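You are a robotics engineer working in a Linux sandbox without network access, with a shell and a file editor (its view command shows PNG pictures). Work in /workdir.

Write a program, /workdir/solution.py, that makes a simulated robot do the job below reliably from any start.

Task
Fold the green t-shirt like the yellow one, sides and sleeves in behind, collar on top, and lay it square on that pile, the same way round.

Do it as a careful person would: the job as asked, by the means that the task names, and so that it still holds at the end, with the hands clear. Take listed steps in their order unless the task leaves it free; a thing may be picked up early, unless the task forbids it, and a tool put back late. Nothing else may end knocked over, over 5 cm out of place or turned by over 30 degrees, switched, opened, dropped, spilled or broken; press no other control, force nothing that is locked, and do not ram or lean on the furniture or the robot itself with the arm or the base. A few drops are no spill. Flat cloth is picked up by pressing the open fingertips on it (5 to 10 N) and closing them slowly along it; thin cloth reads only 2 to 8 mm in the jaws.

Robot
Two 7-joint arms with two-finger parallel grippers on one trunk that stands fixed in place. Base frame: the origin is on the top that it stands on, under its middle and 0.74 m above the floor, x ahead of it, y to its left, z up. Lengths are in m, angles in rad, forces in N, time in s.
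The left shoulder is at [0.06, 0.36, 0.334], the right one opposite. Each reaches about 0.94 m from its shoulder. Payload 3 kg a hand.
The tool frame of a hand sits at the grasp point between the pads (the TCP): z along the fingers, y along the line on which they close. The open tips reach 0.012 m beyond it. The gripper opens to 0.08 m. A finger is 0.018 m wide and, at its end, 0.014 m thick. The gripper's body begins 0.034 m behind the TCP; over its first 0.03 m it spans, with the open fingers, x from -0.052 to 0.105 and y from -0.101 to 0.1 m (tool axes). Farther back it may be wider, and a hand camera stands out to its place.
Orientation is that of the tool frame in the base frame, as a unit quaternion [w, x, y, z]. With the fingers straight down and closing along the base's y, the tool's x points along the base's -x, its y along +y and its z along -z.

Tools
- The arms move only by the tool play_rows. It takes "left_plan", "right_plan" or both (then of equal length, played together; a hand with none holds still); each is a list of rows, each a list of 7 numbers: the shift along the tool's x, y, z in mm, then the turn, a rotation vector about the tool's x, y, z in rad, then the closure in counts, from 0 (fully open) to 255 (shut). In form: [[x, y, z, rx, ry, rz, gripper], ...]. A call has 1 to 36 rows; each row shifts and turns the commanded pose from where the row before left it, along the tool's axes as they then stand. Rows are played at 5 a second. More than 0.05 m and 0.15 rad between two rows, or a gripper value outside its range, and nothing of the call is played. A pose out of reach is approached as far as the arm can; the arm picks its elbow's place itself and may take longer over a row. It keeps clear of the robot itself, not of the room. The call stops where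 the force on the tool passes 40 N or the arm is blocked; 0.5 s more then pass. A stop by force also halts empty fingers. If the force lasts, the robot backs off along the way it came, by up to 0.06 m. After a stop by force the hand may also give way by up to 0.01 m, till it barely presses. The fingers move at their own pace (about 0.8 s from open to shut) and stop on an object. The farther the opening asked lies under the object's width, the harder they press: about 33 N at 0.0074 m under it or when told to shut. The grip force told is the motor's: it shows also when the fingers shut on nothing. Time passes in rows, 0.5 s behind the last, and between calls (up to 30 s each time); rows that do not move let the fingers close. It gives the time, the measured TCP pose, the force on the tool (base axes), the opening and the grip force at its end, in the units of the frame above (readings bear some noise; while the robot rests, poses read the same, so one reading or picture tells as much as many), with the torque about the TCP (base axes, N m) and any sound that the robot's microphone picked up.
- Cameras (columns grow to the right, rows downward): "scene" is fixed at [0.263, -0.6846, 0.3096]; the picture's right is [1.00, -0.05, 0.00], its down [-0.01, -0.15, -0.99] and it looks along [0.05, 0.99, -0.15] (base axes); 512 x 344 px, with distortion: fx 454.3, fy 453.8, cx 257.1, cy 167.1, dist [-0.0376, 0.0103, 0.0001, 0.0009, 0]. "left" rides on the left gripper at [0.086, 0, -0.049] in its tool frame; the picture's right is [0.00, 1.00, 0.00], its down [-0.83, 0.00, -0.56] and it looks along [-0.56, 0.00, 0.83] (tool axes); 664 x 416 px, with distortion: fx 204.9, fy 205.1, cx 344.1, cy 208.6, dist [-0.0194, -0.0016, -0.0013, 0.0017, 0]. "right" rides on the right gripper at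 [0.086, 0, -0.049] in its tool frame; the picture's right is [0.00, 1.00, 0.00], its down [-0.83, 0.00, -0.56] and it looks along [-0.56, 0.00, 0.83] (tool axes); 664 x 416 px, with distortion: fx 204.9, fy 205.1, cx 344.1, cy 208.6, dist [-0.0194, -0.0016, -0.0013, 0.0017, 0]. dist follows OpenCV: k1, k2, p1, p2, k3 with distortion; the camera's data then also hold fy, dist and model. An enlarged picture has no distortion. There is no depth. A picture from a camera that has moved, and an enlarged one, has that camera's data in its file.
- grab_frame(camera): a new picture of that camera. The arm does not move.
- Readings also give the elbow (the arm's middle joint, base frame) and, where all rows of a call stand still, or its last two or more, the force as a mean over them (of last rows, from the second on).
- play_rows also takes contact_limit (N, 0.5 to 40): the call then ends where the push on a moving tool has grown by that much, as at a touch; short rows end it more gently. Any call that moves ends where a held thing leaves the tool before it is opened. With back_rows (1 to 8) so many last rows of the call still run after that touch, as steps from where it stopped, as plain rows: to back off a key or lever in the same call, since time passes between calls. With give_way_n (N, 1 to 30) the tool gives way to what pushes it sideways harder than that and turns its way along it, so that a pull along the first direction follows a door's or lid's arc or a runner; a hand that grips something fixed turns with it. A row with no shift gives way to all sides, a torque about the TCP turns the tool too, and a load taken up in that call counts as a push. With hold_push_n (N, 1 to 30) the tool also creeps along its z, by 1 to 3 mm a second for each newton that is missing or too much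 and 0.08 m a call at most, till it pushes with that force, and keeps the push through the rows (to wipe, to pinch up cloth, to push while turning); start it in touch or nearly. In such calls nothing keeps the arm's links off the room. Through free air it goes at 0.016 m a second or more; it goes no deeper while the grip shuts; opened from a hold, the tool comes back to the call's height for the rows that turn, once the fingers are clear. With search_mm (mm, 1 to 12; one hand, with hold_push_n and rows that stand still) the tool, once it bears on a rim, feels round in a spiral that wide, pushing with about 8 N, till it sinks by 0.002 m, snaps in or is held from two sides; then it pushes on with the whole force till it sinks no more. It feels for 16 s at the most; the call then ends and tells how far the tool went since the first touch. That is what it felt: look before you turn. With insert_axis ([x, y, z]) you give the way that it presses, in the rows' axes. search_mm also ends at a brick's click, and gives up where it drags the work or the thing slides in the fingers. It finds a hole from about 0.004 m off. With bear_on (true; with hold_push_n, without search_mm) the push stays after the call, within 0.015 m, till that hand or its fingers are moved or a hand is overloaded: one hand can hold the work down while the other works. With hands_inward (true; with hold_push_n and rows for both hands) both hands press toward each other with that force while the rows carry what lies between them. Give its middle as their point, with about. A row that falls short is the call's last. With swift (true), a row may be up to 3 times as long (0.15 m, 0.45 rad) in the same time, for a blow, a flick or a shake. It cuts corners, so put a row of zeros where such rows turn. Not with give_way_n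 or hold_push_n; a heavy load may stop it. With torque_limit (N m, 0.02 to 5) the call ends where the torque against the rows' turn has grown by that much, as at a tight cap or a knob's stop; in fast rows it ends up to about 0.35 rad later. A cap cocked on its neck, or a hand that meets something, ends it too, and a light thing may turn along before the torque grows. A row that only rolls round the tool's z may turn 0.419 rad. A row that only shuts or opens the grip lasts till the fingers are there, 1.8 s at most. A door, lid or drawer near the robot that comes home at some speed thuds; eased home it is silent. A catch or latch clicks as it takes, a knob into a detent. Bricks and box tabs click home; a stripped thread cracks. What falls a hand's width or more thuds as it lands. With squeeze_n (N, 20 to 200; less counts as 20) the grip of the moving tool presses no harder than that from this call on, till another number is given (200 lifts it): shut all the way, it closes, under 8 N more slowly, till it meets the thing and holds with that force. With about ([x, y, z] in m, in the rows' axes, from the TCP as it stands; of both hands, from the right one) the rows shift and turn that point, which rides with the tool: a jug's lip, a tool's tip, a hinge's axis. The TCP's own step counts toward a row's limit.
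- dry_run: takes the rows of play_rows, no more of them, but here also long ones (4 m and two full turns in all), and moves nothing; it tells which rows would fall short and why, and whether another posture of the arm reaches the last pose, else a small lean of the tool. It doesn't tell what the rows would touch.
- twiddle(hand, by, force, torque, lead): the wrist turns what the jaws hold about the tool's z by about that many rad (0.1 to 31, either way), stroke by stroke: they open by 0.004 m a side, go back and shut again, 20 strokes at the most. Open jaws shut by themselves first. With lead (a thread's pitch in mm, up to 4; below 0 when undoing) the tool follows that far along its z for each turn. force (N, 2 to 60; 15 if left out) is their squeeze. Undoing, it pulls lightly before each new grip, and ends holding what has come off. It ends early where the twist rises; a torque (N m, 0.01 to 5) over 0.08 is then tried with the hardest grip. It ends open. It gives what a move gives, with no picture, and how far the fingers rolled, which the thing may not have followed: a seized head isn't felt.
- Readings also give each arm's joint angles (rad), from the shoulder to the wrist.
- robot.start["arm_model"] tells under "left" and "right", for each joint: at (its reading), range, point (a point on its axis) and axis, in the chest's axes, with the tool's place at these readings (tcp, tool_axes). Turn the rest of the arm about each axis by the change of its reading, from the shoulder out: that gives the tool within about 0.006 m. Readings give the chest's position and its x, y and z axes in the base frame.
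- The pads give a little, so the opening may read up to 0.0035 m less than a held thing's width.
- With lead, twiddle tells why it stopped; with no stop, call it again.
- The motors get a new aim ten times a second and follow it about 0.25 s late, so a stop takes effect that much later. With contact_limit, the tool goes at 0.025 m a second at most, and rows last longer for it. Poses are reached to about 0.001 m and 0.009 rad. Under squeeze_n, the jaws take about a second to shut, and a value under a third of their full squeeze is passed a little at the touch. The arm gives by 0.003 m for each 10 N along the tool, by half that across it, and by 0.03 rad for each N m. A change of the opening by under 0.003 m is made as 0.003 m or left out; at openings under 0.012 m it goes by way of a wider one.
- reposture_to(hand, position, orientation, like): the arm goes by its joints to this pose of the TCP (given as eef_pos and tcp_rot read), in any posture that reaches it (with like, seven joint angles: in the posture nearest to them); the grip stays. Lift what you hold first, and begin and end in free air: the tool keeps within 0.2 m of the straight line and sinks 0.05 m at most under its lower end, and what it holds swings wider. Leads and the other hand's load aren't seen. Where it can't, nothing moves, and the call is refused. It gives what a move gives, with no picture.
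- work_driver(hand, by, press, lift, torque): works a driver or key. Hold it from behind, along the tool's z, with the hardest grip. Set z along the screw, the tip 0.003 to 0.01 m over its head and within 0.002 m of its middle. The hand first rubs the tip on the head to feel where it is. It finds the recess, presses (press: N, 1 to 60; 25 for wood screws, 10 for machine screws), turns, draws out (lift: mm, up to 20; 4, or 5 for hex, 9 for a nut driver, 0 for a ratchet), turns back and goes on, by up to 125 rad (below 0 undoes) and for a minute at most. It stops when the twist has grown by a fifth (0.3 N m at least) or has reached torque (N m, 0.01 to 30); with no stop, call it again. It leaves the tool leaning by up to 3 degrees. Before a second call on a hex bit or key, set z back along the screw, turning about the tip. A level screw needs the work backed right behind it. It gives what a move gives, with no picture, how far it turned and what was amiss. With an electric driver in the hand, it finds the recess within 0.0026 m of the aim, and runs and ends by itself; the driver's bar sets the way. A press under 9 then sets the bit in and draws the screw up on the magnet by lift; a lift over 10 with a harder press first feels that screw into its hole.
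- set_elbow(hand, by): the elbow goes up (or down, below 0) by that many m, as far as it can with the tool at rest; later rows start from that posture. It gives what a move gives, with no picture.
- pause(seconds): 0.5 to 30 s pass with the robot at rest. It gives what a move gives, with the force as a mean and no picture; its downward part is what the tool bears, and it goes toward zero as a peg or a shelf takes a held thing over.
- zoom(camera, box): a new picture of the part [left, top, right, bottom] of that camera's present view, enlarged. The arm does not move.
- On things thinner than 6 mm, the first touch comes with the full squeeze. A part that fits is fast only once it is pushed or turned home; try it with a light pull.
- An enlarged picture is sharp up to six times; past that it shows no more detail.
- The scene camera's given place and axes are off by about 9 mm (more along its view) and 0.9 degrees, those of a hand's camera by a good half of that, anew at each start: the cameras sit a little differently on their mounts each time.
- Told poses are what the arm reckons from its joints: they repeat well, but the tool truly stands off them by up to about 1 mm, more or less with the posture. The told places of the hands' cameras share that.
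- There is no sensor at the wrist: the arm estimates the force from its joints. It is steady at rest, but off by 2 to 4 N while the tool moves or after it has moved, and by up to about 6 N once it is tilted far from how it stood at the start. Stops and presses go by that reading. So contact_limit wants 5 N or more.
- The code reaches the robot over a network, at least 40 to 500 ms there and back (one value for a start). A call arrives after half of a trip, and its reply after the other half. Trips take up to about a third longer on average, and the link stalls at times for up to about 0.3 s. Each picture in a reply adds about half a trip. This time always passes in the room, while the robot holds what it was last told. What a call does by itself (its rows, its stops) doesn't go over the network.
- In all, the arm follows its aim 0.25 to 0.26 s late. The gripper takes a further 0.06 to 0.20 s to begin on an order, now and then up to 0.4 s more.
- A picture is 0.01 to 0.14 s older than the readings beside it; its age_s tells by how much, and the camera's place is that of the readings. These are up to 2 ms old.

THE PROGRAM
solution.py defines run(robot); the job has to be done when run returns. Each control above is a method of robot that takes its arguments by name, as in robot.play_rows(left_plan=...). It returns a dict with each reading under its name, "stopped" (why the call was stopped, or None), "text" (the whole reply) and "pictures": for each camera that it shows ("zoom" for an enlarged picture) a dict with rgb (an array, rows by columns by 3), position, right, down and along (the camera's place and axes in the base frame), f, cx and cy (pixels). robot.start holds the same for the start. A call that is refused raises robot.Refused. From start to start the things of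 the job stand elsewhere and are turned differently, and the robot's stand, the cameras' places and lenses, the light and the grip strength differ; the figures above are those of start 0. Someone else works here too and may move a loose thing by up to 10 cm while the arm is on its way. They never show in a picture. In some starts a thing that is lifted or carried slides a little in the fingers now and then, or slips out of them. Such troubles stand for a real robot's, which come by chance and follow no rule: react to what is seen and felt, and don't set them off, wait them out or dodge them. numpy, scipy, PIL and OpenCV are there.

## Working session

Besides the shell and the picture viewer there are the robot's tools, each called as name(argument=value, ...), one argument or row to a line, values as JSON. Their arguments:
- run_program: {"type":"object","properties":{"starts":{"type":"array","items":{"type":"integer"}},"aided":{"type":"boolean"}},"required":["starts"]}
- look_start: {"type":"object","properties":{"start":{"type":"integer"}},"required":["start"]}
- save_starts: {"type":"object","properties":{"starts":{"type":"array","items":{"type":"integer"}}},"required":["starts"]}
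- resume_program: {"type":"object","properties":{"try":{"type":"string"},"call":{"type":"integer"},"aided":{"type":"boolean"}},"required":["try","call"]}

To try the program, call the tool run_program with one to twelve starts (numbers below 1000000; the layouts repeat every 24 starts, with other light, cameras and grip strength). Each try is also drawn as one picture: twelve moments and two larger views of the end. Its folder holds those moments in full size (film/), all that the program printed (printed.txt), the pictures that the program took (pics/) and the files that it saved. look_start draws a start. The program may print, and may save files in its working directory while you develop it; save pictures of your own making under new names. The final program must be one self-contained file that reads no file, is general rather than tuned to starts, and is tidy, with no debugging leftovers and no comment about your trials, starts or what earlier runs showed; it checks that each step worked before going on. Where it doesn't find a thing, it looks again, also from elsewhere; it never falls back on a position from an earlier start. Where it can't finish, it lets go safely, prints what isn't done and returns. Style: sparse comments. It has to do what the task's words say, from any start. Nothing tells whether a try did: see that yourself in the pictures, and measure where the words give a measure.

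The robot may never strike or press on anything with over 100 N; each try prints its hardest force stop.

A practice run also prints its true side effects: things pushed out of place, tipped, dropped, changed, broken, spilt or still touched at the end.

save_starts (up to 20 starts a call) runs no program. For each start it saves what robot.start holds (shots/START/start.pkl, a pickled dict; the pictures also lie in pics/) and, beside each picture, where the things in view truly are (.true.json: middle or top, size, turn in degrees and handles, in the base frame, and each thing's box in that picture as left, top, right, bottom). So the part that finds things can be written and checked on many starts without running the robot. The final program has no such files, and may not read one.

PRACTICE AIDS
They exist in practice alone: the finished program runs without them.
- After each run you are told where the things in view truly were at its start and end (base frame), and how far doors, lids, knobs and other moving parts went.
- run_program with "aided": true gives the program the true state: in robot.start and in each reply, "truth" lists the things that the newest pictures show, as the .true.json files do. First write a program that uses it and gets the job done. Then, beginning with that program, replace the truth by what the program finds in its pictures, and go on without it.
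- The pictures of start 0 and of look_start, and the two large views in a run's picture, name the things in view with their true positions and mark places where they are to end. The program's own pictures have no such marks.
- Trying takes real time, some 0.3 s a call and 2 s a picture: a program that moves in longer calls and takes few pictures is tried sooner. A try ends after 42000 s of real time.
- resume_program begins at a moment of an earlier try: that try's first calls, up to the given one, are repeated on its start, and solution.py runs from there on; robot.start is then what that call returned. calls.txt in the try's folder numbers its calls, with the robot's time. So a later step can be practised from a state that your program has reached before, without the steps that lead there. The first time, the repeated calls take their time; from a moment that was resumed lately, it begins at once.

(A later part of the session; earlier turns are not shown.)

```bash
cd /workdir; sed -n 325,396p dev/new/c_job.py; cat dev/new/z_dbg.py
```

```text
        seen = guess + (far.centre - error - centre) @ slant / max(slant @ slant, 0.04) * (LOOK_HEIGHT - guess)
        if abs(seen - guess) > 0.05 or np.linalg.norm(error) > 0.03:
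            raise Trouble("the pile did not stay where it was")
        height = self.feel_top(centre + [0.04, 0], seen)
        self.camera_error = np.r_[error, seen - height]
        self.front = front_edge(plan_view({**wide, "position": wide["position"] - self.camera_error}, 0))
        second.height, second.frame.origin = height, second.frame.origin + centre - second.centre
        second.centre = centre
        self.pile = second

    def check_pile(self):
        """Looks at the pile again, and finds it anew if it is not there any more."""
        try:
            pile = self.see_pile(self.pile.centre, self.pile.height)
            if np.linalg.norm(pile.centre - self.pile.centre) > 0.03:
                pile = self.see_pile(pile.centre, pile.height)
            self.pile = pile
        except Trouble:
            self.find_pile()

    # ---- opening the shirt out

    def tip_grip(self, shirt, tip, depth=0.035):
        inward = shirt.inward(tip)
        xy = shirt.inside(tip + (depth + 0.008 * self.misses) * inward, 0.014, self.front - 0.03)
        return Grip(xy, heading(inward), 0.7)

    def trail(self, choices, opening, height):
        """Trails the shirt along the table by one of the (cost, hand, grip) choices; gives the hand."""
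        def at(hand, y, z, pace):
            xy = (0.38, self.middle + SIDE[hand] * y)
            return step({hand: leaning(state(xy, z, -0.5 * SIDE[hand], (0, 0), 0))}, pace)

        options, takers = [], []
        for (cost, hand, grip), back in itertools.product(choices, (0.23, 0.19, 0.15)):
            other = OTHER[hand]
            for extra, yaw in yaws_for(hand, grip, 0):
                up = state(0.8 * grip.xy + 0.2 * self.hub, 0.15, yaw, (0, 0), 0)
                steps = self.approach({hand: grip}, {hand: yaw}, opening, height, [other]) + [
                    step({hand: leaning(up), other: leaning(parked(other))}), at(hand, 0.11 - back, 0.5, 0.3),
                    {**at(hand, -back, 0.51, STEADY), other: leaning(parked(other))}, step({}, rows=2),
                    at(hand, 0.135 - back / 2, 0.26, 0.28), at(hand, 0.26, 0.05, 0.28)]
                options.append((cost + extra + 50 * (0.23 - back), steps))
                takers.append(hand)
        index, steps = self.hands.plan(options)
        self.go(steps[:3])
        self.pinch([takers[index]], height)
        self.go(steps[3:])
        return takers[index]

    def draw_out(self, shirt, frame, sides):
        """Takes the farthest tip, time and again, until a sleeve and the opposite hem corner are held."""
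        print("drawing the shirt out by its tips")
        tip = shirt.farthest(shirt.centre)
        tips = [tip, shirt.farthest(tip), shirt.extreme(OUTWARD)]
        if shirt.area > HEAP_AREA:
            choices = [(15 * n + 70 * (side * frame.local(tip)[0] < 0), hand, self.tip_grip(shirt, tip))
                       for n, tip in enumerate(shirt.sleeves() + tips) for hand, side in zip(HANDS, sides)]
        else:
            choices = [(30 * n + 15 * (hand == "left"), hand, self.tip_grip(shirt, tip))
                       for n, tip in enumerate(tips) for hand in HANDS]
        hand = self.trail(choices, 0.06, 0.045)
        for enough in (0.44, 0.425, 0.39, 0):
            shirt = self.look(OTHER[hand])
            held = self.hands.place(hand)[:2]
            tip = shirt.farthest(held)
            grip = self.tip_grip(shirt, tip)
            if np.linalg.norm(tip - held) > enough:
                break
            self.let_go([hand], opening=0.04)
            hand = self.trail([(0, OTHER[hand], grip)], 0.045, 0.03)
        free = OTHER[hand]


# ---- development only
import os, pickle, time, builtins
np.set_printoptions(precision=3, suppress=True, linewidth=250)
try: START = int(os.getcwd().split('start')[-1].split('_')[0])
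except ValueError: START = 0
_T0 = time.time(); _N = [0]
def log(*a): builtins.print(*a, file=open('log.txt', 'a'), flush=True)
def print(*a): builtins.print(*a); log('>>', *a)
class Spy:
    def __init__(s, robot):
        s._r = robot; s.start = dict(robot.start); s.Refused = robot.Refused
        if 'arm_model' not in s.start or 'scene' not in s.start.get('pictures', {}):
            d = pickle.load(open(f'/workdir/shots/{START % 24}/start.pkl', 'rb')); s.start['arm_model'] = d['arm_model']; s.start['pictures'] = d['pictures']
    def __getattr__(s, name):
        def call(**kw):
            r = getattr(s._r, name)(**kw)
            if name in ('zoom', 'grab_frame'):
                _N[0] += 1; tr = [t for t in r.get('truth') or [] if 'green' in t['name']]
                kind = ('side' if kw['camera'] == 'scene' else 'top') if name == 'zoom' else 'scene' if kw['camera'] == 'scene' else 'wide'
                pickle.dump((next(iter(r['pictures'].values())), tr[0] if tr else None), open(f'p{_N[0]:02d}_{kind}.pkl', 'wb'))
                log('pic', _N[0], kind, tr and {k: tr[0].get(k) for k in ('own_corners', 'neck', 'lies_open', 'corners', 'top_z')})
            else:
                hs = [h for h in HANDS if h + '_plan' in kw or kw.get('hand') == h]
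                log(f"  t={r['time']:.1f} real={time.time()-_T0:.0f}", name[:4], 'n=%d' % max([len(v) for k, v in kw.items() if k.endswith('plan')] + [0]), *[k[:4] for k in kw if k in ('hold_push_n', 'contact_limit')],
                    *[f"{h[0]}:{np.array(r[h+'_eef_pos'])} w={r[h+'_grip_width']:.4f} F={np.round(r[h+'_ft_force'],1)} q={np.round(r[h+'_joint angles'],2)}" for h in hs])
                x = [l for l in r['text'].split('\n') if l and not l.startswith(('left_', 'right_', 'left joints', 'right joints', 'chest', 'time')) and (r['stopped'] or not l.startswith('stops so far'))]
                if x: log('    !!', x)
            return r
        return call
_plan = Hands.plan
def plan(s, options, **kw):
    t = time.process_time(); s._best = []
    try: out = _plan(s, options, **kw)
    finally: log('  plan', len(options), 'options cpu %.1f' % (time.process_time() - t), 'best', ['%.1f' % b for b in s._best])
    log('    chose', out[0], 'base %.1f' % options[out[0]][0], 'leans', *[' '.join(h[0] + '%.1f,%.1f' % tuple(st[h][LEAN]) for h in HANDS if h in st) + ' |' for st in out[1]])
    return out
Hands.plan = plan
_search = Hands.search
_steps = [0]
_legs = Hands.legs
def legs(hand, steps, starts):
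    _steps[0] += 0.5
    return _legs(hand, steps, starts)
Hands.legs = staticmethod(legs)
def search(s, *a, **kw):
    _steps[0] = 0; out = _search(s, *a, **kw); s._best.append(out[0] + _steps[0] * (out[1] is None)); return out
Hands.search = search
_fit = Fit.__init__
def fit_init(s, shirt, *a):
    _fit(s, shirt, *a); log('  fit A%.3f p%.2f q%.2f t%.2f s%.2f h%.2f c%.2f' % (shirt.area, shirt.print_share, s.quality, s.top, s.sides, s.hem, s.collar), s.frame.origin, '%.2f' % s.frame.angle, 'len %.3f' % s.ends(0)[1], 'spans', *(s.spans()[1].T * 1000).astype(int))
Fit.__init__ = fit_init
def _trace(cls, name, show):
    f = getattr(cls, name)
    def g(s, *a, **kw):
        out = f(s, *a, **kw); log('  ' + name, *show(s, a, out)); return out
    setattr(cls, name, g)
_trace(Job, 'find_pile', lambda s, a, o: (s.pile.centre, 'a %.3f h %.3f size %.3f %.3f' % (s.pile.frame.angle, s.pile.height, s.pile.length, s.pile.width), 'err', s.camera_error, 'front %.3f' % s.front))
_trace(Job, 'trail', lambda s, a, o: (o, [(c, h[0], np.round(g.xy, 2).tolist()) for c, h, g in sorted(a[0], key=lambda c: c[0])[:3]]))
_run = run
def run(robot):
    _run(Spy(robot))
LAST_START, TIME_LIMIT = 0, 290
_reh = ArmModel.rehearse; _last = {}
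def rehearse(s, *a):
    out = _reh(s, *a); m = out[2]; k = m.min(1).argmax(); _last[s.side] = 'm%d=%.3f q=%s' % (m[k].argmin(), m[k].min(), np.round(out[0][k], 1)); return out
ArmModel.rehearse = rehearse
def search(s, *a, **kw):
    _steps[0] = 0; out = _search(s, *a, **kw); s._best.append(out[0] + _steps[0] * (out[1] is None))
    if out[1] is None: log('    failed at', _steps[0], _last)
    return out
Hands.search = search
def side_view(self, at, r=75):
    u, v = project(self.robot.start["pictures"]["scene"], np.array(at))
    u, v = np.clip(u, r + 1, 510 - r), np.clip(v, 2 * r // 3 + 1, 342 - 2 * r // 3)
    self.robot.zoom(camera="scene", box=[int(u - r), int(v - 2 * r // 3), int(u + r), int(v + 2 * r // 3)])
_faults = Job.faults
def faults(self, rgb):
    out = _faults(self, rgb); side_view(self, np.r_[self.pile.centre, 0.06]); return out
Job.faults = faults
_pat = Job.pat_down
def pat_down(self):
    _faults(self, self.shirt_on_pile(self.pile.centre)); log('>> pats'); _pat(self)
Job.pat_down = pat_down
_go = Job.go
def go(self, steps):
    if self.sides_folded == 2 and not self.laid and len(steps) == 10 and START % 2:
        for part in (steps[:2], steps[2:4], steps[4:7]):
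            _go(self, part); side_view(self, (self.hands.place('left') + self.hands.place('right')) / 2 - [0, 0, 0.1], 150 if len(part) == 2 else 100)
        return _go(self, steps[7:])
    _go(self, steps)
Job.go = go
_trail = Job.trail
def trail(self, choices, *a):
    if START in LEFT_FIRST and self.hands.reading['time'] < 60 and len(choices) > 1:
        choices = [(c + 25 * (h == 'right'), h, g) for c, h, g in choices]
    return _trail(self, choices, *a)
Job.trail = trail
LEFT_FIRST = (26, 28, 35)
LAST_START, TIME_LIMIT = 0, 330
```

```bash
cd /workdir; cat dev/new/b_see.py
```

```text
# ---------------------------------------------------------------- seeing

CELL = 0.002
MAP_ORIGIN = np.array([-0.04, -0.66])
MAP_SHAPE = (360, 720)

# The right half of the flat shirt, in its own frame.
TOP_LINE = np.array([[0, 0.013], [0.03, 0.011], [0.05, 0], [0.06, 0.012], [0.131, 0.042]])
SIDE_LINE = np.array([[0.157, 0.2], [0.155, 0.415]])
HEM_LINE = np.array([[0.155, 0.415], [0, 0.415]])
SLEEVE_ROOM = np.array([[0.19, 0.045], [0.25, 0.11], [0.245, 0.19], [0.2, 0.25], [0.157, 0.25]])
LENGTH = HEM_LINE[0, 1]
PRINT_BASE, PRINT_SIZE, PRINT_BAND = 0.2, np.array([0.0535, 0.074]), (0.42, 0.8)
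PRINT_MIDDLE = 0.17
PRINT_AREA = np.pi / 2 * PRINT_SIZE.prod() * (PRINT_BAND[1] ** 2 - PRINT_BAND[0] ** 2)


def to_table(cells):
    return MAP_ORIGIN + np.asarray(cells) * CELL


def cell_index(xy, origin=MAP_ORIGIN, shape=MAP_SHAPE):
    cells = np.round((np.asarray(xy) - origin) / CELL).astype(int)
    return np.clip(cells[..., 0], 0, shape[0] - 1), np.clip(cells[..., 1], 0, shape[1] - 1)


MAP_POINTS = to_table(np.indices(MAP_SHAPE).transpose(1, 2, 0))


def project(picture, points):
    d = points - picture["position"]
    depth = np.maximum(d @ picture["along"], 1e-3)
    x, y = d @ picture["right"] / depth, d @ picture["down"] / depth
    if "dist" in picture:
        k1, k2, p1, p2, k3 = picture["dist"]
        r2 = np.minimum(x * x + y * y, 6.0)
        k = 1 + r2 * (k1 + r2 * (k2 + r2 * k3))
        x, y = (x * k + 2 * p1 * x * y + p2 * (r2 + 2 * x * x),
                y * k + p1 * (r2 + 2 * y * y) + 2 * p2 * x * y)
    return np.stack([picture["f"] * x + picture["cx"],
                     picture.get("fy", picture["f"]) * y + picture["cy"]], -1)


def plan_view(picture, height):
    """The picture as a map of the level plane at that height."""
    uv = project(picture, np.dstack([MAP_POINTS, np.full(MAP_SHAPE, height)])).astype(np.float32)
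    return cv2.remap(picture["rgb"], uv[..., 0], uv[..., 1], cv2.INTER_LINEAR)


def colours(rgb):
    """Masks of what is green, what is red or yellow, and what is yellow."""
    r, g, b = cv2.GaussianBlur(rgb.astype(np.float32), (0, 0), 0.7).transpose(2, 0, 1)
    warm = (r > 1.4 * b + 6) & (r > 0.9 * g) & (r > 0.85 * np.median(r[r > 1]))
    return (g > 1.15 * r + 2) & (g > b + 2), warm, warm & (g > 1.25 * b) & (g > 0.55 * r)


def largest(mask):
    labels, count = ndimage.label(ndimage.binary_closing(mask))
    if not count:
        return mask
    return ndimage.binary_fill_holes(labels == 1 + np.argmax(np.bincount(labels.ravel())[1:]))


def distance_to(mask):
    return CELL * cv2.distanceTransform((~mask).astype(np.uint8), cv2.DIST_L2, 5)


def some(points, count):
    return points[np.linspace(0, len(points) - 1, min(count, len(points))).astype(int)]


class Shape:
    """A patch on the map, with its outline and that outline's outward normals."""

    def __init__(self, mask):
        self.mask = mask
        self.points = MAP_POINTS[mask]
        self.area = len(self.points) * CELL ** 2
        self.centre = self.points.mean(0)
        self.depth = distance_to(~mask)
        contours = cv2.findContours(mask.astype(np.uint8), cv2.RETR_EXTERNAL, cv2.CHAIN_APPROX_NONE)[0]
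        cells = max(contours, key=len)[:, 0, ::-1]
        slope = np.gradient(ndimage.gaussian_filter(mask.astype(np.float32), 2.5))
        self.normals = heading([-s[tuple(cells.T)] for s in slope])
        self.outline = to_table(cells) + 0.5 * CELL * direction(self.normals)

    def farthest(self, xy):
        return self.outline[np.argmax(np.linalg.norm(self.outline - xy, axis=1))]

    def extreme(self, way):
        return self.outline[np.argmax(self.outline @ way)]

    def inward(self, tip):
        return unit(self.points[np.linalg.norm(self.points - tip, axis=1) < 0.06].mean(0) - tip)

    def inside(self, xy, depth, front):
        """The point nearest to xy that lies that deep in the patch and on the table."""
        room = MAP_POINTS[(self.depth >= min(depth, self.depth.max())) & (MAP_POINTS[..., 0] < front)]
        if not len(room):
            raise Trouble("the cloth is not on the table")
        return room[np.argmin(np.linalg.norm(room - xy, axis=1))]

    def sleeves(self):
        """The tip beside the outline's deepest notch, as a sleeve's is beside its armpit, if there is one."""
        hull = cv2.convexHull(self.outline.astype(np.float32))
        depths = [cv2.pointPolygonTest(hull, tuple(map(float, p)), True) for p in self.outline]
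        armpit = self.outline[np.argmax(depths)]
        return [min(hull[:, 0], key=lambda p: np.linalg.norm(p - armpit))] if max(depths) > 0.015 else []

    def bulge(self, angle):
        """How far the outline stands out in that direction beyond the bulk of that side."""
        reach = self.outline @ direction(angle)
        return reach.max() - np.median(reach[np.cos(self.normals - angle) > 0.7])

    def box(self):
        """The middle, the side direction nearest to x, and the size along and across that."""
        corners = cv2.boxPoints(cv2.minAreaRect(self.outline.astype(np.float32)))
        angle = wrap(heading(corners[1] - corners[0]), np.pi / 2)
        for _ in range(6):
            off = wrap(self.normals - angle, np.pi / 2)
            angle += np.average(off, weights=np.exp(-np.square(off / 0.25)))
        frame = Frame([0, 0], angle)
        low, high = np.percentile(frame.local(self.outline), [3, 97], axis=0)
        return frame.table((low + high) / 2), angle, (high - low)[::-1]


class Shirt(Shape):
    """The green shirt in one picture; its print shows only on the front."""

    def __init__(self, rgb, pile=None):
        green, warm, _ = colours(rgb)
        body = largest(green)
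        if body.sum() * CELL ** 2 < 0.008:
            raise Trouble("the green shirt is not in view")
        warm &= body if pile is None else body | (pile.distance(MAP_POINTS) > 0.03) & (distance_to(body) < 0.02)
        super().__init__(largest(body | warm))
        self.print = MAP_POINTS[warm & self.mask]
        self.print_share = len(self.print) * CELL ** 2 / PRINT_AREA


class Pile:
    """The folded shirts: their frame starts in the middle of the collar's edge."""

    def __init__(self, rgb, height):
        mask = largest(colours(rgb)[2])
        if not 0.02 < mask.sum() * CELL ** 2 < 0.08:
            raise Trouble("the yellow shirt is not in view")
        shape = Shape(mask)
        self.height = height
        self.centre, angle, size = shape.box()
        if size[1] > size[0]:
            angle, size = angle + np.pi / 2, size[::-1]
        self.length, self.width = size
        if shape.area < 0.8 * size.prod() or self.length > 2 * self.width:
            raise Trouble("the yellow shirt is not wholly in view")
        # The shoulders slope, so the collar's end fills less of the rectangle.
        v = Frame(self.centre, angle).local(shape.points)[:, 1]
        if np.sum(v < 0.015 - self.length / 2) > np.sum(v > self.length / 2 - 0.015):
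            angle = wrap(angle + np.pi)
        self.frame = Frame(self.centre - direction(angle) * self.length / 2, angle)

    def distance(self, xy):
        beyond = np.abs(self.frame.local(xy) - [0, self.length / 2]) - [self.width / 2, self.length / 2]
        return np.maximum(beyond[..., 0], beyond[..., 1])

    def ground(self, xy):
        return self.height * (self.distance(xy) < 0.025)


def front_edge(rgb):
    """The x at which the table ends: the first strong change of colour right across the map."""
    seen = rgb.any(-1)
    change = np.abs(cv2.Sobel(cv2.GaussianBlur(rgb.astype(np.float32), (0, 0), 1), -1, 0, 1)).sum(-1)
    change = ndimage.maximum_filter1d(change, 5, axis=0)
    rows = [i for i in range(MAP_SHAPE[0] - 6) if MAP_POINTS[i, 0, 0] > 0.4 and seen[i + 6].sum() > 100]
    strength = np.array([np.median(change[i, seen[i + 6]]) for i in rows])
    if strength.max() < 60:
        raise Trouble("the table's front edge is not in view")
    return MAP_POINTS[rows[np.argmax(strength > 0.7 * strength.max())] + 3, 0, 0]


def mirrored(half):
    return np.r_[half, half[::-1] * [-1, 1]]


def edge_samples(line):
    """Points along both halves of an edge, with their outward normals."""
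    rows = []
    for a, b in zip(line, line[1:]):
        count = int(np.ceil(np.linalg.norm(b - a) / 0.016))
        for point in a + (b - a) * (np.arange(count)[:, None] + 0.5) / count:
            normal = np.arctan2(b[1] - a[1], a[0] - b[0])
            rows += [[*point, normal], [-point[0], point[1], -normal]]
    return np.array(rows)


class Pattern:
    """The flat shirt's edges, and maps of the distance to its area and to its print."""

    ORIGIN, SHAPE = np.array([-0.36, -0.12]), (360, 330)

    def __init__(self):
        parts = {"top": TOP_LINE, "sides": SIDE_LINE, "hem": HEM_LINE}
        samples = {name: edge_samples(line) for name, line in parts.items()}
        self.edges = np.concatenate(list(samples.values()))
        self.part = np.concatenate([[name] * len(s) for name, s in samples.items()])
        uv = self.ORIGIN + np.indices(self.SHAPE).transpose(1, 2, 0) * CELL
        self.outside = distance_to(self.filled(np.r_[TOP_LINE, SLEEVE_ROOM, HEM_LINE]))
        radius = np.linalg.norm((uv - [0, PRINT_BASE]) / PRINT_SIZE, axis=-1)
        self.off_print = distance_to(
            (radius > PRINT_BAND[0]) & (radius < PRINT_BAND[1]) & (uv[..., 1] < PRINT_BASE))

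    def filled(self, half):
        corners = np.round((mirrored(half) - self.ORIGIN) / CELL)[:, ::-1].astype(np.int32)
        return cv2.fillPoly(np.zeros(self.SHAPE, np.uint8), [corners], 1) > 0

    def read(self, field, uv):
        return field[cell_index(uv, self.ORIGIN, self.SHAPE)]


PATTERN = Pattern()


class Fit:
    """Where the flat shirt's pattern agrees best with the outline and the print."""

    BINS = 16

    def __init__(self, shirt, angle=None):
        self.shirt = shirt
        self.near_edge = np.empty((self.BINS, *MAP_SHAPE), np.float32)
        for k in range(self.BINS):
            alike = np.abs(wrap(shirt.normals - 2 * np.pi * k / self.BINS)) < 0.5
            mask = np.zeros(MAP_SHAPE, bool)
            mask[cell_index(shirt.outline[alike])] = True
            self.near_edge[k] = np.minimum(distance_to(mask), 1)
        # A pose: where the patch's centre lies in the shirt's frame, and that frame's angle.
        self.quality, pose = self.best_pose() if angle is None else (0, np.array([0, 0.11, angle]))
        self.frame = Frame(Frame(shirt.centre, pose[2]).table(-pose[:2]), pose[2])
        support = self.support(pose[None], 0.014)[0]
        self.top, self.sides, self.hem = (support[PATTERN.part == p].mean() for p in ("top", "sides", "hem"))
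        self.collar = self.align_to_collar() if shirt.print_share > 0.6 else 0

    def best_pose(self):
        poses = self.grid([0, 0.2, 0], [0.09, 0.108, np.pi], [11, 13, 61])
        scores = self.score(poses, 0.018)
        rivals = []
        for _ in range(6):
            pose = poses[np.argmax(scores)]
            scores[np.all(np.abs(wrap(poses - pose)) < [0.04, 0.04, 0.3], 1)] = -np.inf
            for span, reach in ((0.018, 0.012), (0.006, 0.009)):
                close = self.grid(pose, [span, span, 5 * span], [7, 7, 7])
                fine = self.score(close, reach)
                pose = close[np.argmax(fine)]
            rivals.append((fine.max(), pose))
        return max(rivals, key=lambda r: r[0])

    def align_to_collar(self):
        """Runs the frame from the collar through the print; tells how well the collar shows."""
        middle = self.shirt.print.mean(0)
        turns, lengths = np.meshgrid(np.linspace(-0.35, 0.35, 71), PRINT_MIDDLE + np.linspace(-0.024, 0.016, 21))
        angles = self.frame.angle + turns.ravel()
        origins = middle - lengths.reshape(-1, 1) * direction(angles)
        offsets = self.shirt.centre - origins
        poses = np.c_[(offsets * direction(angles + np.pi / 2)).sum(1), (offsets * direction(angles)).sum(1), angles]
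        collar = (PATTERN.part == "top") & (np.abs(PATTERN.edges[:, 0]) < 0.08)
        support = self.support(poses, 0.006)[:, collar].mean(1)
        best = np.argmax(support)
        if support[best] > 0.4:
            self.frame = Frame(origins[best], angles[best])
        return support[best]

    @staticmethod
    def grid(middle, spans, counts):
        axes = [np.linspace(m - s, m + s, n) for m, s, n in zip(middle, spans, counts)]
        return np.stack(np.meshgrid(*axes), -1).reshape(-1, 3)

    def support(self, poses, reach):
        across, along = direction(poses[:, 2:] + np.pi / 2), direction(poses[:, 2:])
        uv = PATTERN.edges[:, :2] - poses[:, None, :2]
        xy = self.shirt.centre + uv[..., :1] * across + uv[..., 1:] * along
        bins = np.round((poses[:, 2:] + PATTERN.edges[:, 2]) * self.BINS / (2 * np.pi)).astype(int)
        return np.exp(-np.square(self.near_edge[(bins % self.BINS, *cell_index(xy))] / reach))

    def stray(self, poses, points, field, reach):
        axes = np.stack([direction(poses[:, 2] + np.pi / 2), direction(poses[:, 2])], -1)
        uv = poses[:, None, :2] + (points - self.shirt.centre) @ axes
        return np.minimum(PATTERN.read(field, uv) / reach, 1).mean(1)

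    def score(self, poses, reach):
        score = (self.support(poses, reach).mean(1)
                 - 1.5 * self.stray(poses, some(self.shirt.outline, 70), PATTERN.outside, 0.02 + reach))
        if self.shirt.print_share > 0.2:
            score += min(self.shirt.print_share, 1) * (
                0.4 - 1.2 * self.stray(poses, some(self.shirt.print, 30), PATTERN.off_print, 0.01 + reach))
        return score

    def span(self, v):
        """The least and greatest u that the cloth covers about v."""
        uv = self.frame.local(self.shirt.points)
        u = uv[np.abs(uv[:, 1] - v) < 0.008, 0]
        return np.percentile(u, [0.5, 99.5]) + [-0.001, 0.001] if len(u) else np.zeros(2)

    def spans(self):
        """Places down the shirt, and how far the cloth reaches to either side at each."""
        stations = np.linspace(0.08, max(self.ends(0)[1] - 0.05, 0.2), 8)
        return stations, np.array([self.span(v) for v in stations]) * [-1, 1]

    def ends(self, u):
        """The least and greatest v that the cloth covers about u."""
        uv = self.frame.local(self.shirt.points)
        v = uv[np.abs(uv[:, 0] - u) < 0.008, 1]
        return np.percentile(v, [0.3, 99.7]) if len(v) else np.zeros(2)
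```

```bash
cd /workdir; cat dev/new/a_arms.py
```

```text
"""Folds a crumpled t-shirt like the one on the pile and lays it on that pile."""
import contextlib
import itertools
from collections import namedtuple

import cv2
import numpy as np
from scipy import ndimage
from scipy.spatial.transform import Rotation as Rot

HANDS = ("left", "right")
SIDE = {"left": 1, "right": -1}
OTHER = {"left": "right", "right": "left"}
FULL_OPEN = 0.08
CAMERA_AT = np.array([0.086, 0.0, -0.049])
CAMERA_TILT = 0.594
# The arms keep over the table: there are walls and furniture beyond it.
BACK_X, RIGHT_Y, LEFT_Y = -0.2, -0.66, 0.76
FAST, STEADY, GENTLE = 0.4, 0.22, 0.13


class Trouble(Exception):
    """A step did not work out."""


class OutOfReach(Trouble):
    """A step cannot be begun from here."""


# ---------------------------------------------------------------- geometry

def unit(v):
    return np.asarray(v, float) / (np.linalg.norm(v) + 1e-12)


def heading(v):
    return np.arctan2(v[1], v[0])


def direction(angle):
    return np.stack([np.cos(angle), np.sin(angle)], -1)


def wrap(angle, period=2 * np.pi):
    return (angle + period / 2) % period - period / 2


class Frame:
    """A garment's axes on the table: u across it, v from the collar toward the hem."""

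    def __init__(self, origin, angle):
        self.origin, self.angle = np.array(origin), angle
        self.across, self.along = direction(angle + np.pi / 2), direction(angle)

    def way(self, uv):
        return np.asarray(uv) @ np.array([self.across, self.along])

    def table(self, uv):
        return self.origin + self.way(uv)

    def local(self, xy):
        return (np.asarray(xy) - self.origin) @ np.array([self.across, self.along]).T


# ---------------------------------------------------------------- arms

# A hand's state: its place, its yaw (0 closes along y), its wrist's lean toward x and y, its opening.
PLACE, YAW, LEAN, OPENING = slice(0, 3), 3, slice(4, 6), 6
KEEP = np.nan
UNSAFE = 1000
MOST_ROWS = 36
DOWN = Rot.from_rotvec([0, np.pi, 0])
LEANS = np.array(list(itertools.product([0, -0.25, 0.25, 0.5, 0.75], [0, -0.22, 0.22, -0.5, 0.5])))


def state(xy=(KEEP, KEEP), z=KEEP, yaw=KEEP, lean=(KEEP, KEEP), opening=KEEP):
    return np.array([*xy, z, yaw, *lean, opening], float)


def rotation(states):
    s = np.reshape(states, (-1, 7))
    zero = np.zeros(len(s))
    return (Rot.from_rotvec(np.c_[-s[:, 5], s[:, 4], zero])
            * Rot.from_rotvec(np.c_[zero, zero, s[:, YAW]]) * DOWN)


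def rows_between(start, goal, count):
    states = np.linspace(start, goal, count + 1)
    rots = rotation(states)
    shifts = rots[:-1].inv().apply(np.diff(states[:, PLACE], axis=0)) * 1000
    turns = (rots[:-1].inv() * rots[1:]).as_rotvec()
    closure = np.clip(np.round(255 * (1 - states[1:, OPENING] / FULL_OPEN)), 0, 255)
    return np.c_[shifts, turns, closure]


def rows_needed(start, goal, pace):
    pieces = rows_between(start, goal, 8)
    shift, turn = (8 * np.linalg.norm(part, axis=1).max() for part in (pieces[:, :3], pieces[:, 3:6]))
    return int(np.ceil(max(shift / (200 * pace), turn / max(0.14, 0.65 * pace)) - 1e-6))


def leaning(wanted, scale=1.0):
    """The wanted state, then the same with other leans."""
    choices = np.tile(wanted, (len(LEANS), 1))
    choices[:, LEAN] += scale * LEANS
    return choices


def step(goals, pace=STEADY, rows=1, pressing=False):
    """Goals map a hand to a state, or to a choice of states with the preferred one first."""
    return {**goals, "pace": pace, "rows": rows, "pressing": pressing}


class ArmModel:
    """Predicts the joints and the swept volume of one arm for a batch of tool paths."""

    # A joint, how far from it along its link and how far toward the other arm, and a radius.
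    LINK_BALLS = np.array([
        [1, -0.27, 0, 0.09], [1, -0.13, -0.02, 0.07], [1, 0, 0.065, 0.064], [1, 0, -0.065, 0.064],
        [2, -0.21, 0.01, 0.065], [2, -0.1, 0, 0.062], [3, 0, 0.05, 0.062], [3, 0, -0.05, 0.062],
        [4, -0.3, 0, 0.062], [4, -0.22, 0, 0.06], [4, -0.15, 0.06, 0.05], [4, -0.075, 0.085, 0.045],
        [4, 0, 0.075, 0.06], [4, 0, 0, 0.056]])
    TOOL_BALLS = np.array([
        [0, 0, -0.245, 0.052], [0, 0, -0.19, 0.054], [0, 0, -0.13, 0.05], [0.055, 0, -0.12, 0.036],
        [0, 0, -0.07, 0.038], [0, 0.07, -0.064, 0.038], [0, -0.07, -0.064, 0.038],
        [-0.04, 0, -0.075, 0.027], [0.086, 0, -0.052, 0.026],
        [0, 0.025, -0.012, 0.018], [0, -0.025, -0.012, 0.018]])
    TOOL_CORNERS = np.array([[0, 0.1, -0.034], [0, -0.1, -0.034], [0.105, 0, -0.034],
                             [-0.052, 0, -0.034], [0, 0.03, 0.0], [0, -0.03, 0.0]])
    RADII = np.r_[LINK_BALLS[:, 3], 0.054, TOOL_BALLS[:, 3]].astype(np.float32)
    COLUMN, LINKS, WRIST_ON = slice(0, 4), slice(4, 14), slice(11, None)

    def __init__(self, model, chest, side):
        self.side = side
        self.zero = np.array(model["at"])
        self.low, self.high = np.array(model["range"]).T
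        self.points = np.array(model["point"]) + chest
        self.axes = np.array([unit(a) for a in model["axis"]])
        self.tcp = np.array(model["tcp"]) + chest
        self.tool = Rot.from_matrix(np.array(model["tool_axes"]).T).as_matrix()
        self.skew = [np.cross(np.eye(3), a) for a in self.axes]

    def rough_yaw(self, q):
        return heading(-self.tool[:, 0]) + (q - self.zero) @ self.axes[:, 2]

    def forward(self, q):
        rot, shift = np.tile(np.eye(3), (len(q), 1, 1)), np.zeros((len(q), 3))
        points, axes = [], []
        for i, k in enumerate(self.skew):
            rows = rot.reshape(-1, 3)
            points.append((rows @ self.points[i]).reshape(-1, 3) + shift)
            axes.append((rows @ self.axes[i]).reshape(-1, 3))
            turn = (q[:, i] - self.zero[i])[:, None, None]
            rot = (rot + np.sin(turn) * (rows @ k).reshape(-1, 3, 3)
                   + (1 - np.cos(turn)) * (rows @ (k @ k)).reshape(-1, 3, 3))
            shift = points[-1] - (rot.reshape(-1, 3) @ self.points[i]).reshape(-1, 3)
        return rot @ self.tcp + shift, rot @ self.tool, np.stack(points, 1), np.stack(axes, 1)

    def follow(self, q, states):
        """Joint paths for tool paths (paths x steps), moving the joints as little as it can."""
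        rots = rotation(states).as_matrix().reshape(*states.shape[:2], 3, 3)
        path = []
        for t in range(states.shape[1]):
            for _ in range(3):
                tcp, rot, points, axes = self.forward(q)
                error = np.c_[states[:, t, PLACE] - tcp,
                              0.5 * np.cross(rot, rots[:, t], axis=1).sum(2)]
                jac = np.concatenate([np.cross(axes, tcp[:, None] - points), axes], 2)
                gram = jac.transpose(0, 2, 1) @ jac + 1e-4 * np.eye(6)
                move = (jac @ np.linalg.solve(gram, error[..., None]))[..., 0]
                move *= np.minimum(1, 0.5 / (np.abs(move).max(1, keepdims=True) + 1e-9))
                q = np.clip(q + move, self.low, self.high)
            path.append(q)
        return np.stack(path, 1)

    def rehearse(self, q, states, ground):
        """The last joints, the balls on the way and the least clearance of each path."""
        path = self.follow(q, states)
        joints = path.reshape(-1, 7)
        tcp, rot, p, a = self.forward(joints)
        joint = self.LINK_BALLS[:, 0].astype(int)
        links = p[:, joint] - self.side * (self.LINK_BALLS[:, 1:2] * a[:, joint // 2 * 2]
                                           + self.LINK_BALLS[:, 2:3] * a[:, joint // 2 * 2 + 1])
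        tool = tcp[:, None] + self.TOOL_BALLS[:, :3] @ rot.transpose(0, 2, 1)
        corners = tcp[:, None] + self.TOOL_CORNERS @ rot.transpose(0, 2, 1)
        wrist = (links[:, -1:] + tool[:, :1]) / 2
        balls = np.concatenate([links, wrist, tool], 1).astype(np.float32)
        x, y, z = balls.transpose(2, 0, 1)
        foot = np.sqrt((x - 0.02) ** 2 + y ** 2 + (z - 0.06) ** 2) - 0.06
        mast = np.hypot(x + 0.16 * z, y) - 0.022
        own = (distances(balls[:, self.COLUMN], balls[:, self.WRIST_ON])
               - self.RADII[self.COLUMN, None] - self.RADII[self.WRIST_ON])
        margins = np.stack([
            0.05 - 10 * np.linalg.norm(tcp - states[..., PLACE].reshape(-1, 3), axis=1),
            0.1 * (np.minimum(joints - self.low, self.high - joints).min(1) - 0.03),
            (np.minimum.reduce([x - BACK_X, y - RIGHT_Y, LEFT_Y - y]) - self.RADII).min(1),
            (np.minimum(foot, mast) - self.RADII).min(1),
            own.min((1, 2)),
            (z - self.RADII)[:, self.LINKS].min(1) - 0.06,
            2 * (corners[..., 2] - ground(corners[..., :2])).min(1)], 1)
        shape = path.shape[:2]
        return path[:, -1], balls.reshape(*shape, -1, 3), margins.reshape(*shape, -1).min(1)


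def distances(a, b):
    squares = (a * a).sum(-1)[..., None] + (b * b).sum(-1)[..., None, :] - 2 * a @ b.swapaxes(-1, -2)
    return np.sqrt(np.maximum(squares, 0))


def cheapest(costs, groups, count):
    """Indices of the few cheapest safe entries of each group."""
    order = np.argsort(costs)[:np.sum(costs < UNSAFE)]
    return np.array([i for g in np.unique(groups) for i in order[groups[order] == g][:count]], int)


def gap_between(left, right):
    """The least gap between the arms on each pair of paths."""
    gaps = distances(left, right) - ArmModel.RADII - ArmModel.RADII[:, None]
    return gaps.min((1, 2, 3), initial=1)


class Hands:
    """Both arms: plans their steps on the arm models and plays them as rows."""

    def __init__(self, robot, ground):
        self.robot, self.ground = robot, ground
        self.reading = robot.start
        chest = np.array(robot.start["chest position"])
        self.model = {h: ArmModel(robot.start["arm_model"][h], chest, SIDE[h]) for h in HANDS}
        self.opening = {h: self.width(h) for h in HANDS}
        self.clearance = 0.025

    def place(self, hand):
        return np.array(self.reading[hand + "_eef_pos"])

    def joints(self, hand):
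        return np.array(self.reading[hand + "_joint angles"])

    def width(self, hand):
        return self.reading[hand + "_grip_width"]

    def holds(self, hand):
        return self.opening[hand] == 0 and self.width(hand) > 0.0006

    def state(self, hand):
        rot = Rot.from_quat(np.roll(self.reading[hand + "_tcp_rot"], -1))
        up = rot.apply([0, 0, -1])
        lean = np.arccos(np.clip(up[2], -1, 1)) * unit(up[:2])
        yaw = self.model[hand].rough_yaw(self.joints(hand))
        upright = Rot.from_rotvec([lean[1], -lean[0], 0]) * rot
        yaw += wrap(heading(upright.apply([-1, 0, 0])) - yaw)
        return np.r_[self.place(hand), yaw, lean, self.opening[hand]]

    def natural(self, hand, goal):
        """The joints at that state after a straight way from the starting posture."""
        model = self.model[hand]
        way = np.linspace(state(model.tcp[:2], model.tcp[2], 0, (0, 0), 0), goal, 10)
        return model.follow(model.zero[None], way[None])[0, -1]

    def twist(self, hand):
        return np.abs(self.joints(hand) - self.natural(hand, self.state(hand))).max()

    def straighten(self, hand, goal):
        self.reading = self.robot.reposture_to(
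            hand=hand, position=goal[PLACE].tolist(), like=self.natural(hand, goal).tolist(),
            orientation=np.roll(rotation(goal).as_quat()[0], 1).tolist())

    def risk(self, margin):
        return 100 * np.maximum(0, self.clearance - margin) + UNSAFE * (margin < 0)

    def plan(self, options, batch=8):
        """The cheapest safe one of (cost, steps) options, as its index and its settled steps."""
        order = sorted(range(len(options)), key=lambda i: options[i][0])
        best = (UNSAFE, None, None)
        for beam, first in itertools.product((2, 6), range(0, len(order), batch)):
            if best[0] > options[order[first]][0] + 6:
                best = min(best, self.search(options, order[first:first + batch], beam), key=lambda b: b[0])
        if best[1] is None:
            raise OutOfReach("the arms cannot get there")
        return best[1:]

    def search(self, options, chosen, beam):
        """Beam search through the choices of each step."""
        which = np.array(chosen)
        cost = np.array([options[i][0] for i in which], float)
        joints = {h: np.tile(self.joints(h), (len(which), 1)) for h in HANDS}
        trail = {h: np.tile(self.state(h), (len(which), 1, 1)) for h in HANDS}
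        at_rest = {h: self.model[h].rehearse(joints[h][:1], trail[h][:1], self.ground)[2] for h in HANDS}
        for n in range(len(options[which[0]][1])):
            steps = [options[i][1][n] for i in which]
            legs = {h: self.legs(h, steps, trail[h][:, -1]) for h in HANDS}
            travel = max(np.abs((end - start)[..., :6] / [0.07, 0.07, 0.07, 0.4, 0.3, 0.3]).max()
                         for start, end in legs.values())
            count = int(np.clip(np.ceil(travel), 1, 9))
            shares = np.arange(1, count + 1)[:, None] / count
            found = {}
            for hand, (start, end) in legs.items():
                states = start[:, :, None] + (end - start)[:, :, None] * shares
                q, balls, margins = self.model[hand].rehearse(
                    np.repeat(joints[hand], end.shape[1], 0), states.reshape(-1, count, 7), self.ground)
                if hand in at_rest:
                    # A hand may stay in a tight spot, or leave it.
                    margins = np.where(margins > at_rest[hand] - 0.002, np.maximum(margins, 0), margins)
                    if any(hand in s for s in steps):
                        del at_rest[hand]
                effort = (np.square(end - end[:, :1])[..., LEAN].sum(-1)
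                          + 0.5 * np.square(end - start)[..., LEAN].sum(-1))
                # A tightly bent arm presses unsteadily.
                bent = 40 * np.maximum(0, q[:, 3] - 2.7) * steps[0]["pressing"]
                found[hand] = (effort + (self.risk(margins.min(1)) + bent).reshape(effort.shape),
                               q.reshape(*effort.shape, 7), balls.reshape(*effort.shape, count, -1, 3))
            left, right = found["left"], found["right"]
            total = cost[:, None, None] + left[0][:, :, None] + right[0][:, None]
            e, a, b = np.nonzero(total < UNSAFE)
            guess = total[e, a, b] + self.risk(gap_between(left[2][e, a, -1:], right[2][e, b, -1:]))
            e, a, b = (v[cheapest(guess, which[e], 60)] for v in (e, a, b))
            exact = total[e, a, b] + self.risk(gap_between(left[2][e, a], right[2][e, b]))
            kept = cheapest(exact, which[e], beam)
            if not len(kept):
                return UNSAFE, None, None
            which, cost = which[e[kept]], exact[kept]
            for hand, choice in zip(HANDS, (a[kept], b[kept])):
                joints[hand] = found[hand][1][e[kept], choice]
                trail[hand] = np.concatenate(
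                    [trail[hand][e[kept]], legs[hand][1][e[kept], choice][:, None]], 1)
        k = np.argmin(cost)
        return cost[k], which[k], [{**s, **{h: trail[h][k, n + 1] for h in HANDS if h in s}}
                                   for n, s in enumerate(options[which[k]][1])]

    @staticmethod
    def legs(hand, steps, starts):
        choices = [np.atleast_2d(s.get(hand, state())) for s in steps]
        ends = np.array([np.resize(c, (max(map(len, choices)), 7)) for c in choices])
        return starts[:, None], np.where(np.isnan(ends), starts[:, None], ends)

    def play(self, steps, **options):
        """Plays settled steps; tells whether the hands got there without a stop."""
        now = {h: self.state(h) for h in HANDS if any(h in s for s in steps)}
        rows, total = {h: [] for h in now}, 0
        for n, s in enumerate(steps):
            goals = {h: self.legs(h, [s], start[None])[1][0, 0] for h, start in now.items()}
            count = max([s["rows"]] + [rows_needed(now[h], goals[h], s["pace"]) for h in now])
            if n and total + count > MOST_ROWS:
                self.play(steps[:n], **options)
                return not self.reading["stopped"] and self.play(steps[n:], **options)
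            for hand in now:
                rows[hand] += rows_between(now[hand], goals[hand], count).tolist()
            now, total = goals, total + count
        if any(s["pace"] > STEADY for s in steps):
            options["swift"] = True
        for first in range(0, total if now else 0, MOST_ROWS):
            part = {h + "_plan": r[first:first + MOST_ROWS] for h, r in rows.items()}
            self.reading = self.robot.play_rows(**part, **options)
            if self.reading["stopped"]:
                break
        self.opening.update({h: goal[OPENING] for h, goal in now.items()})
        return not self.reading["stopped"] and all(
            np.linalg.norm(self.place(h) - goal[PLACE]) < 0.015 for h, goal in now.items())
```

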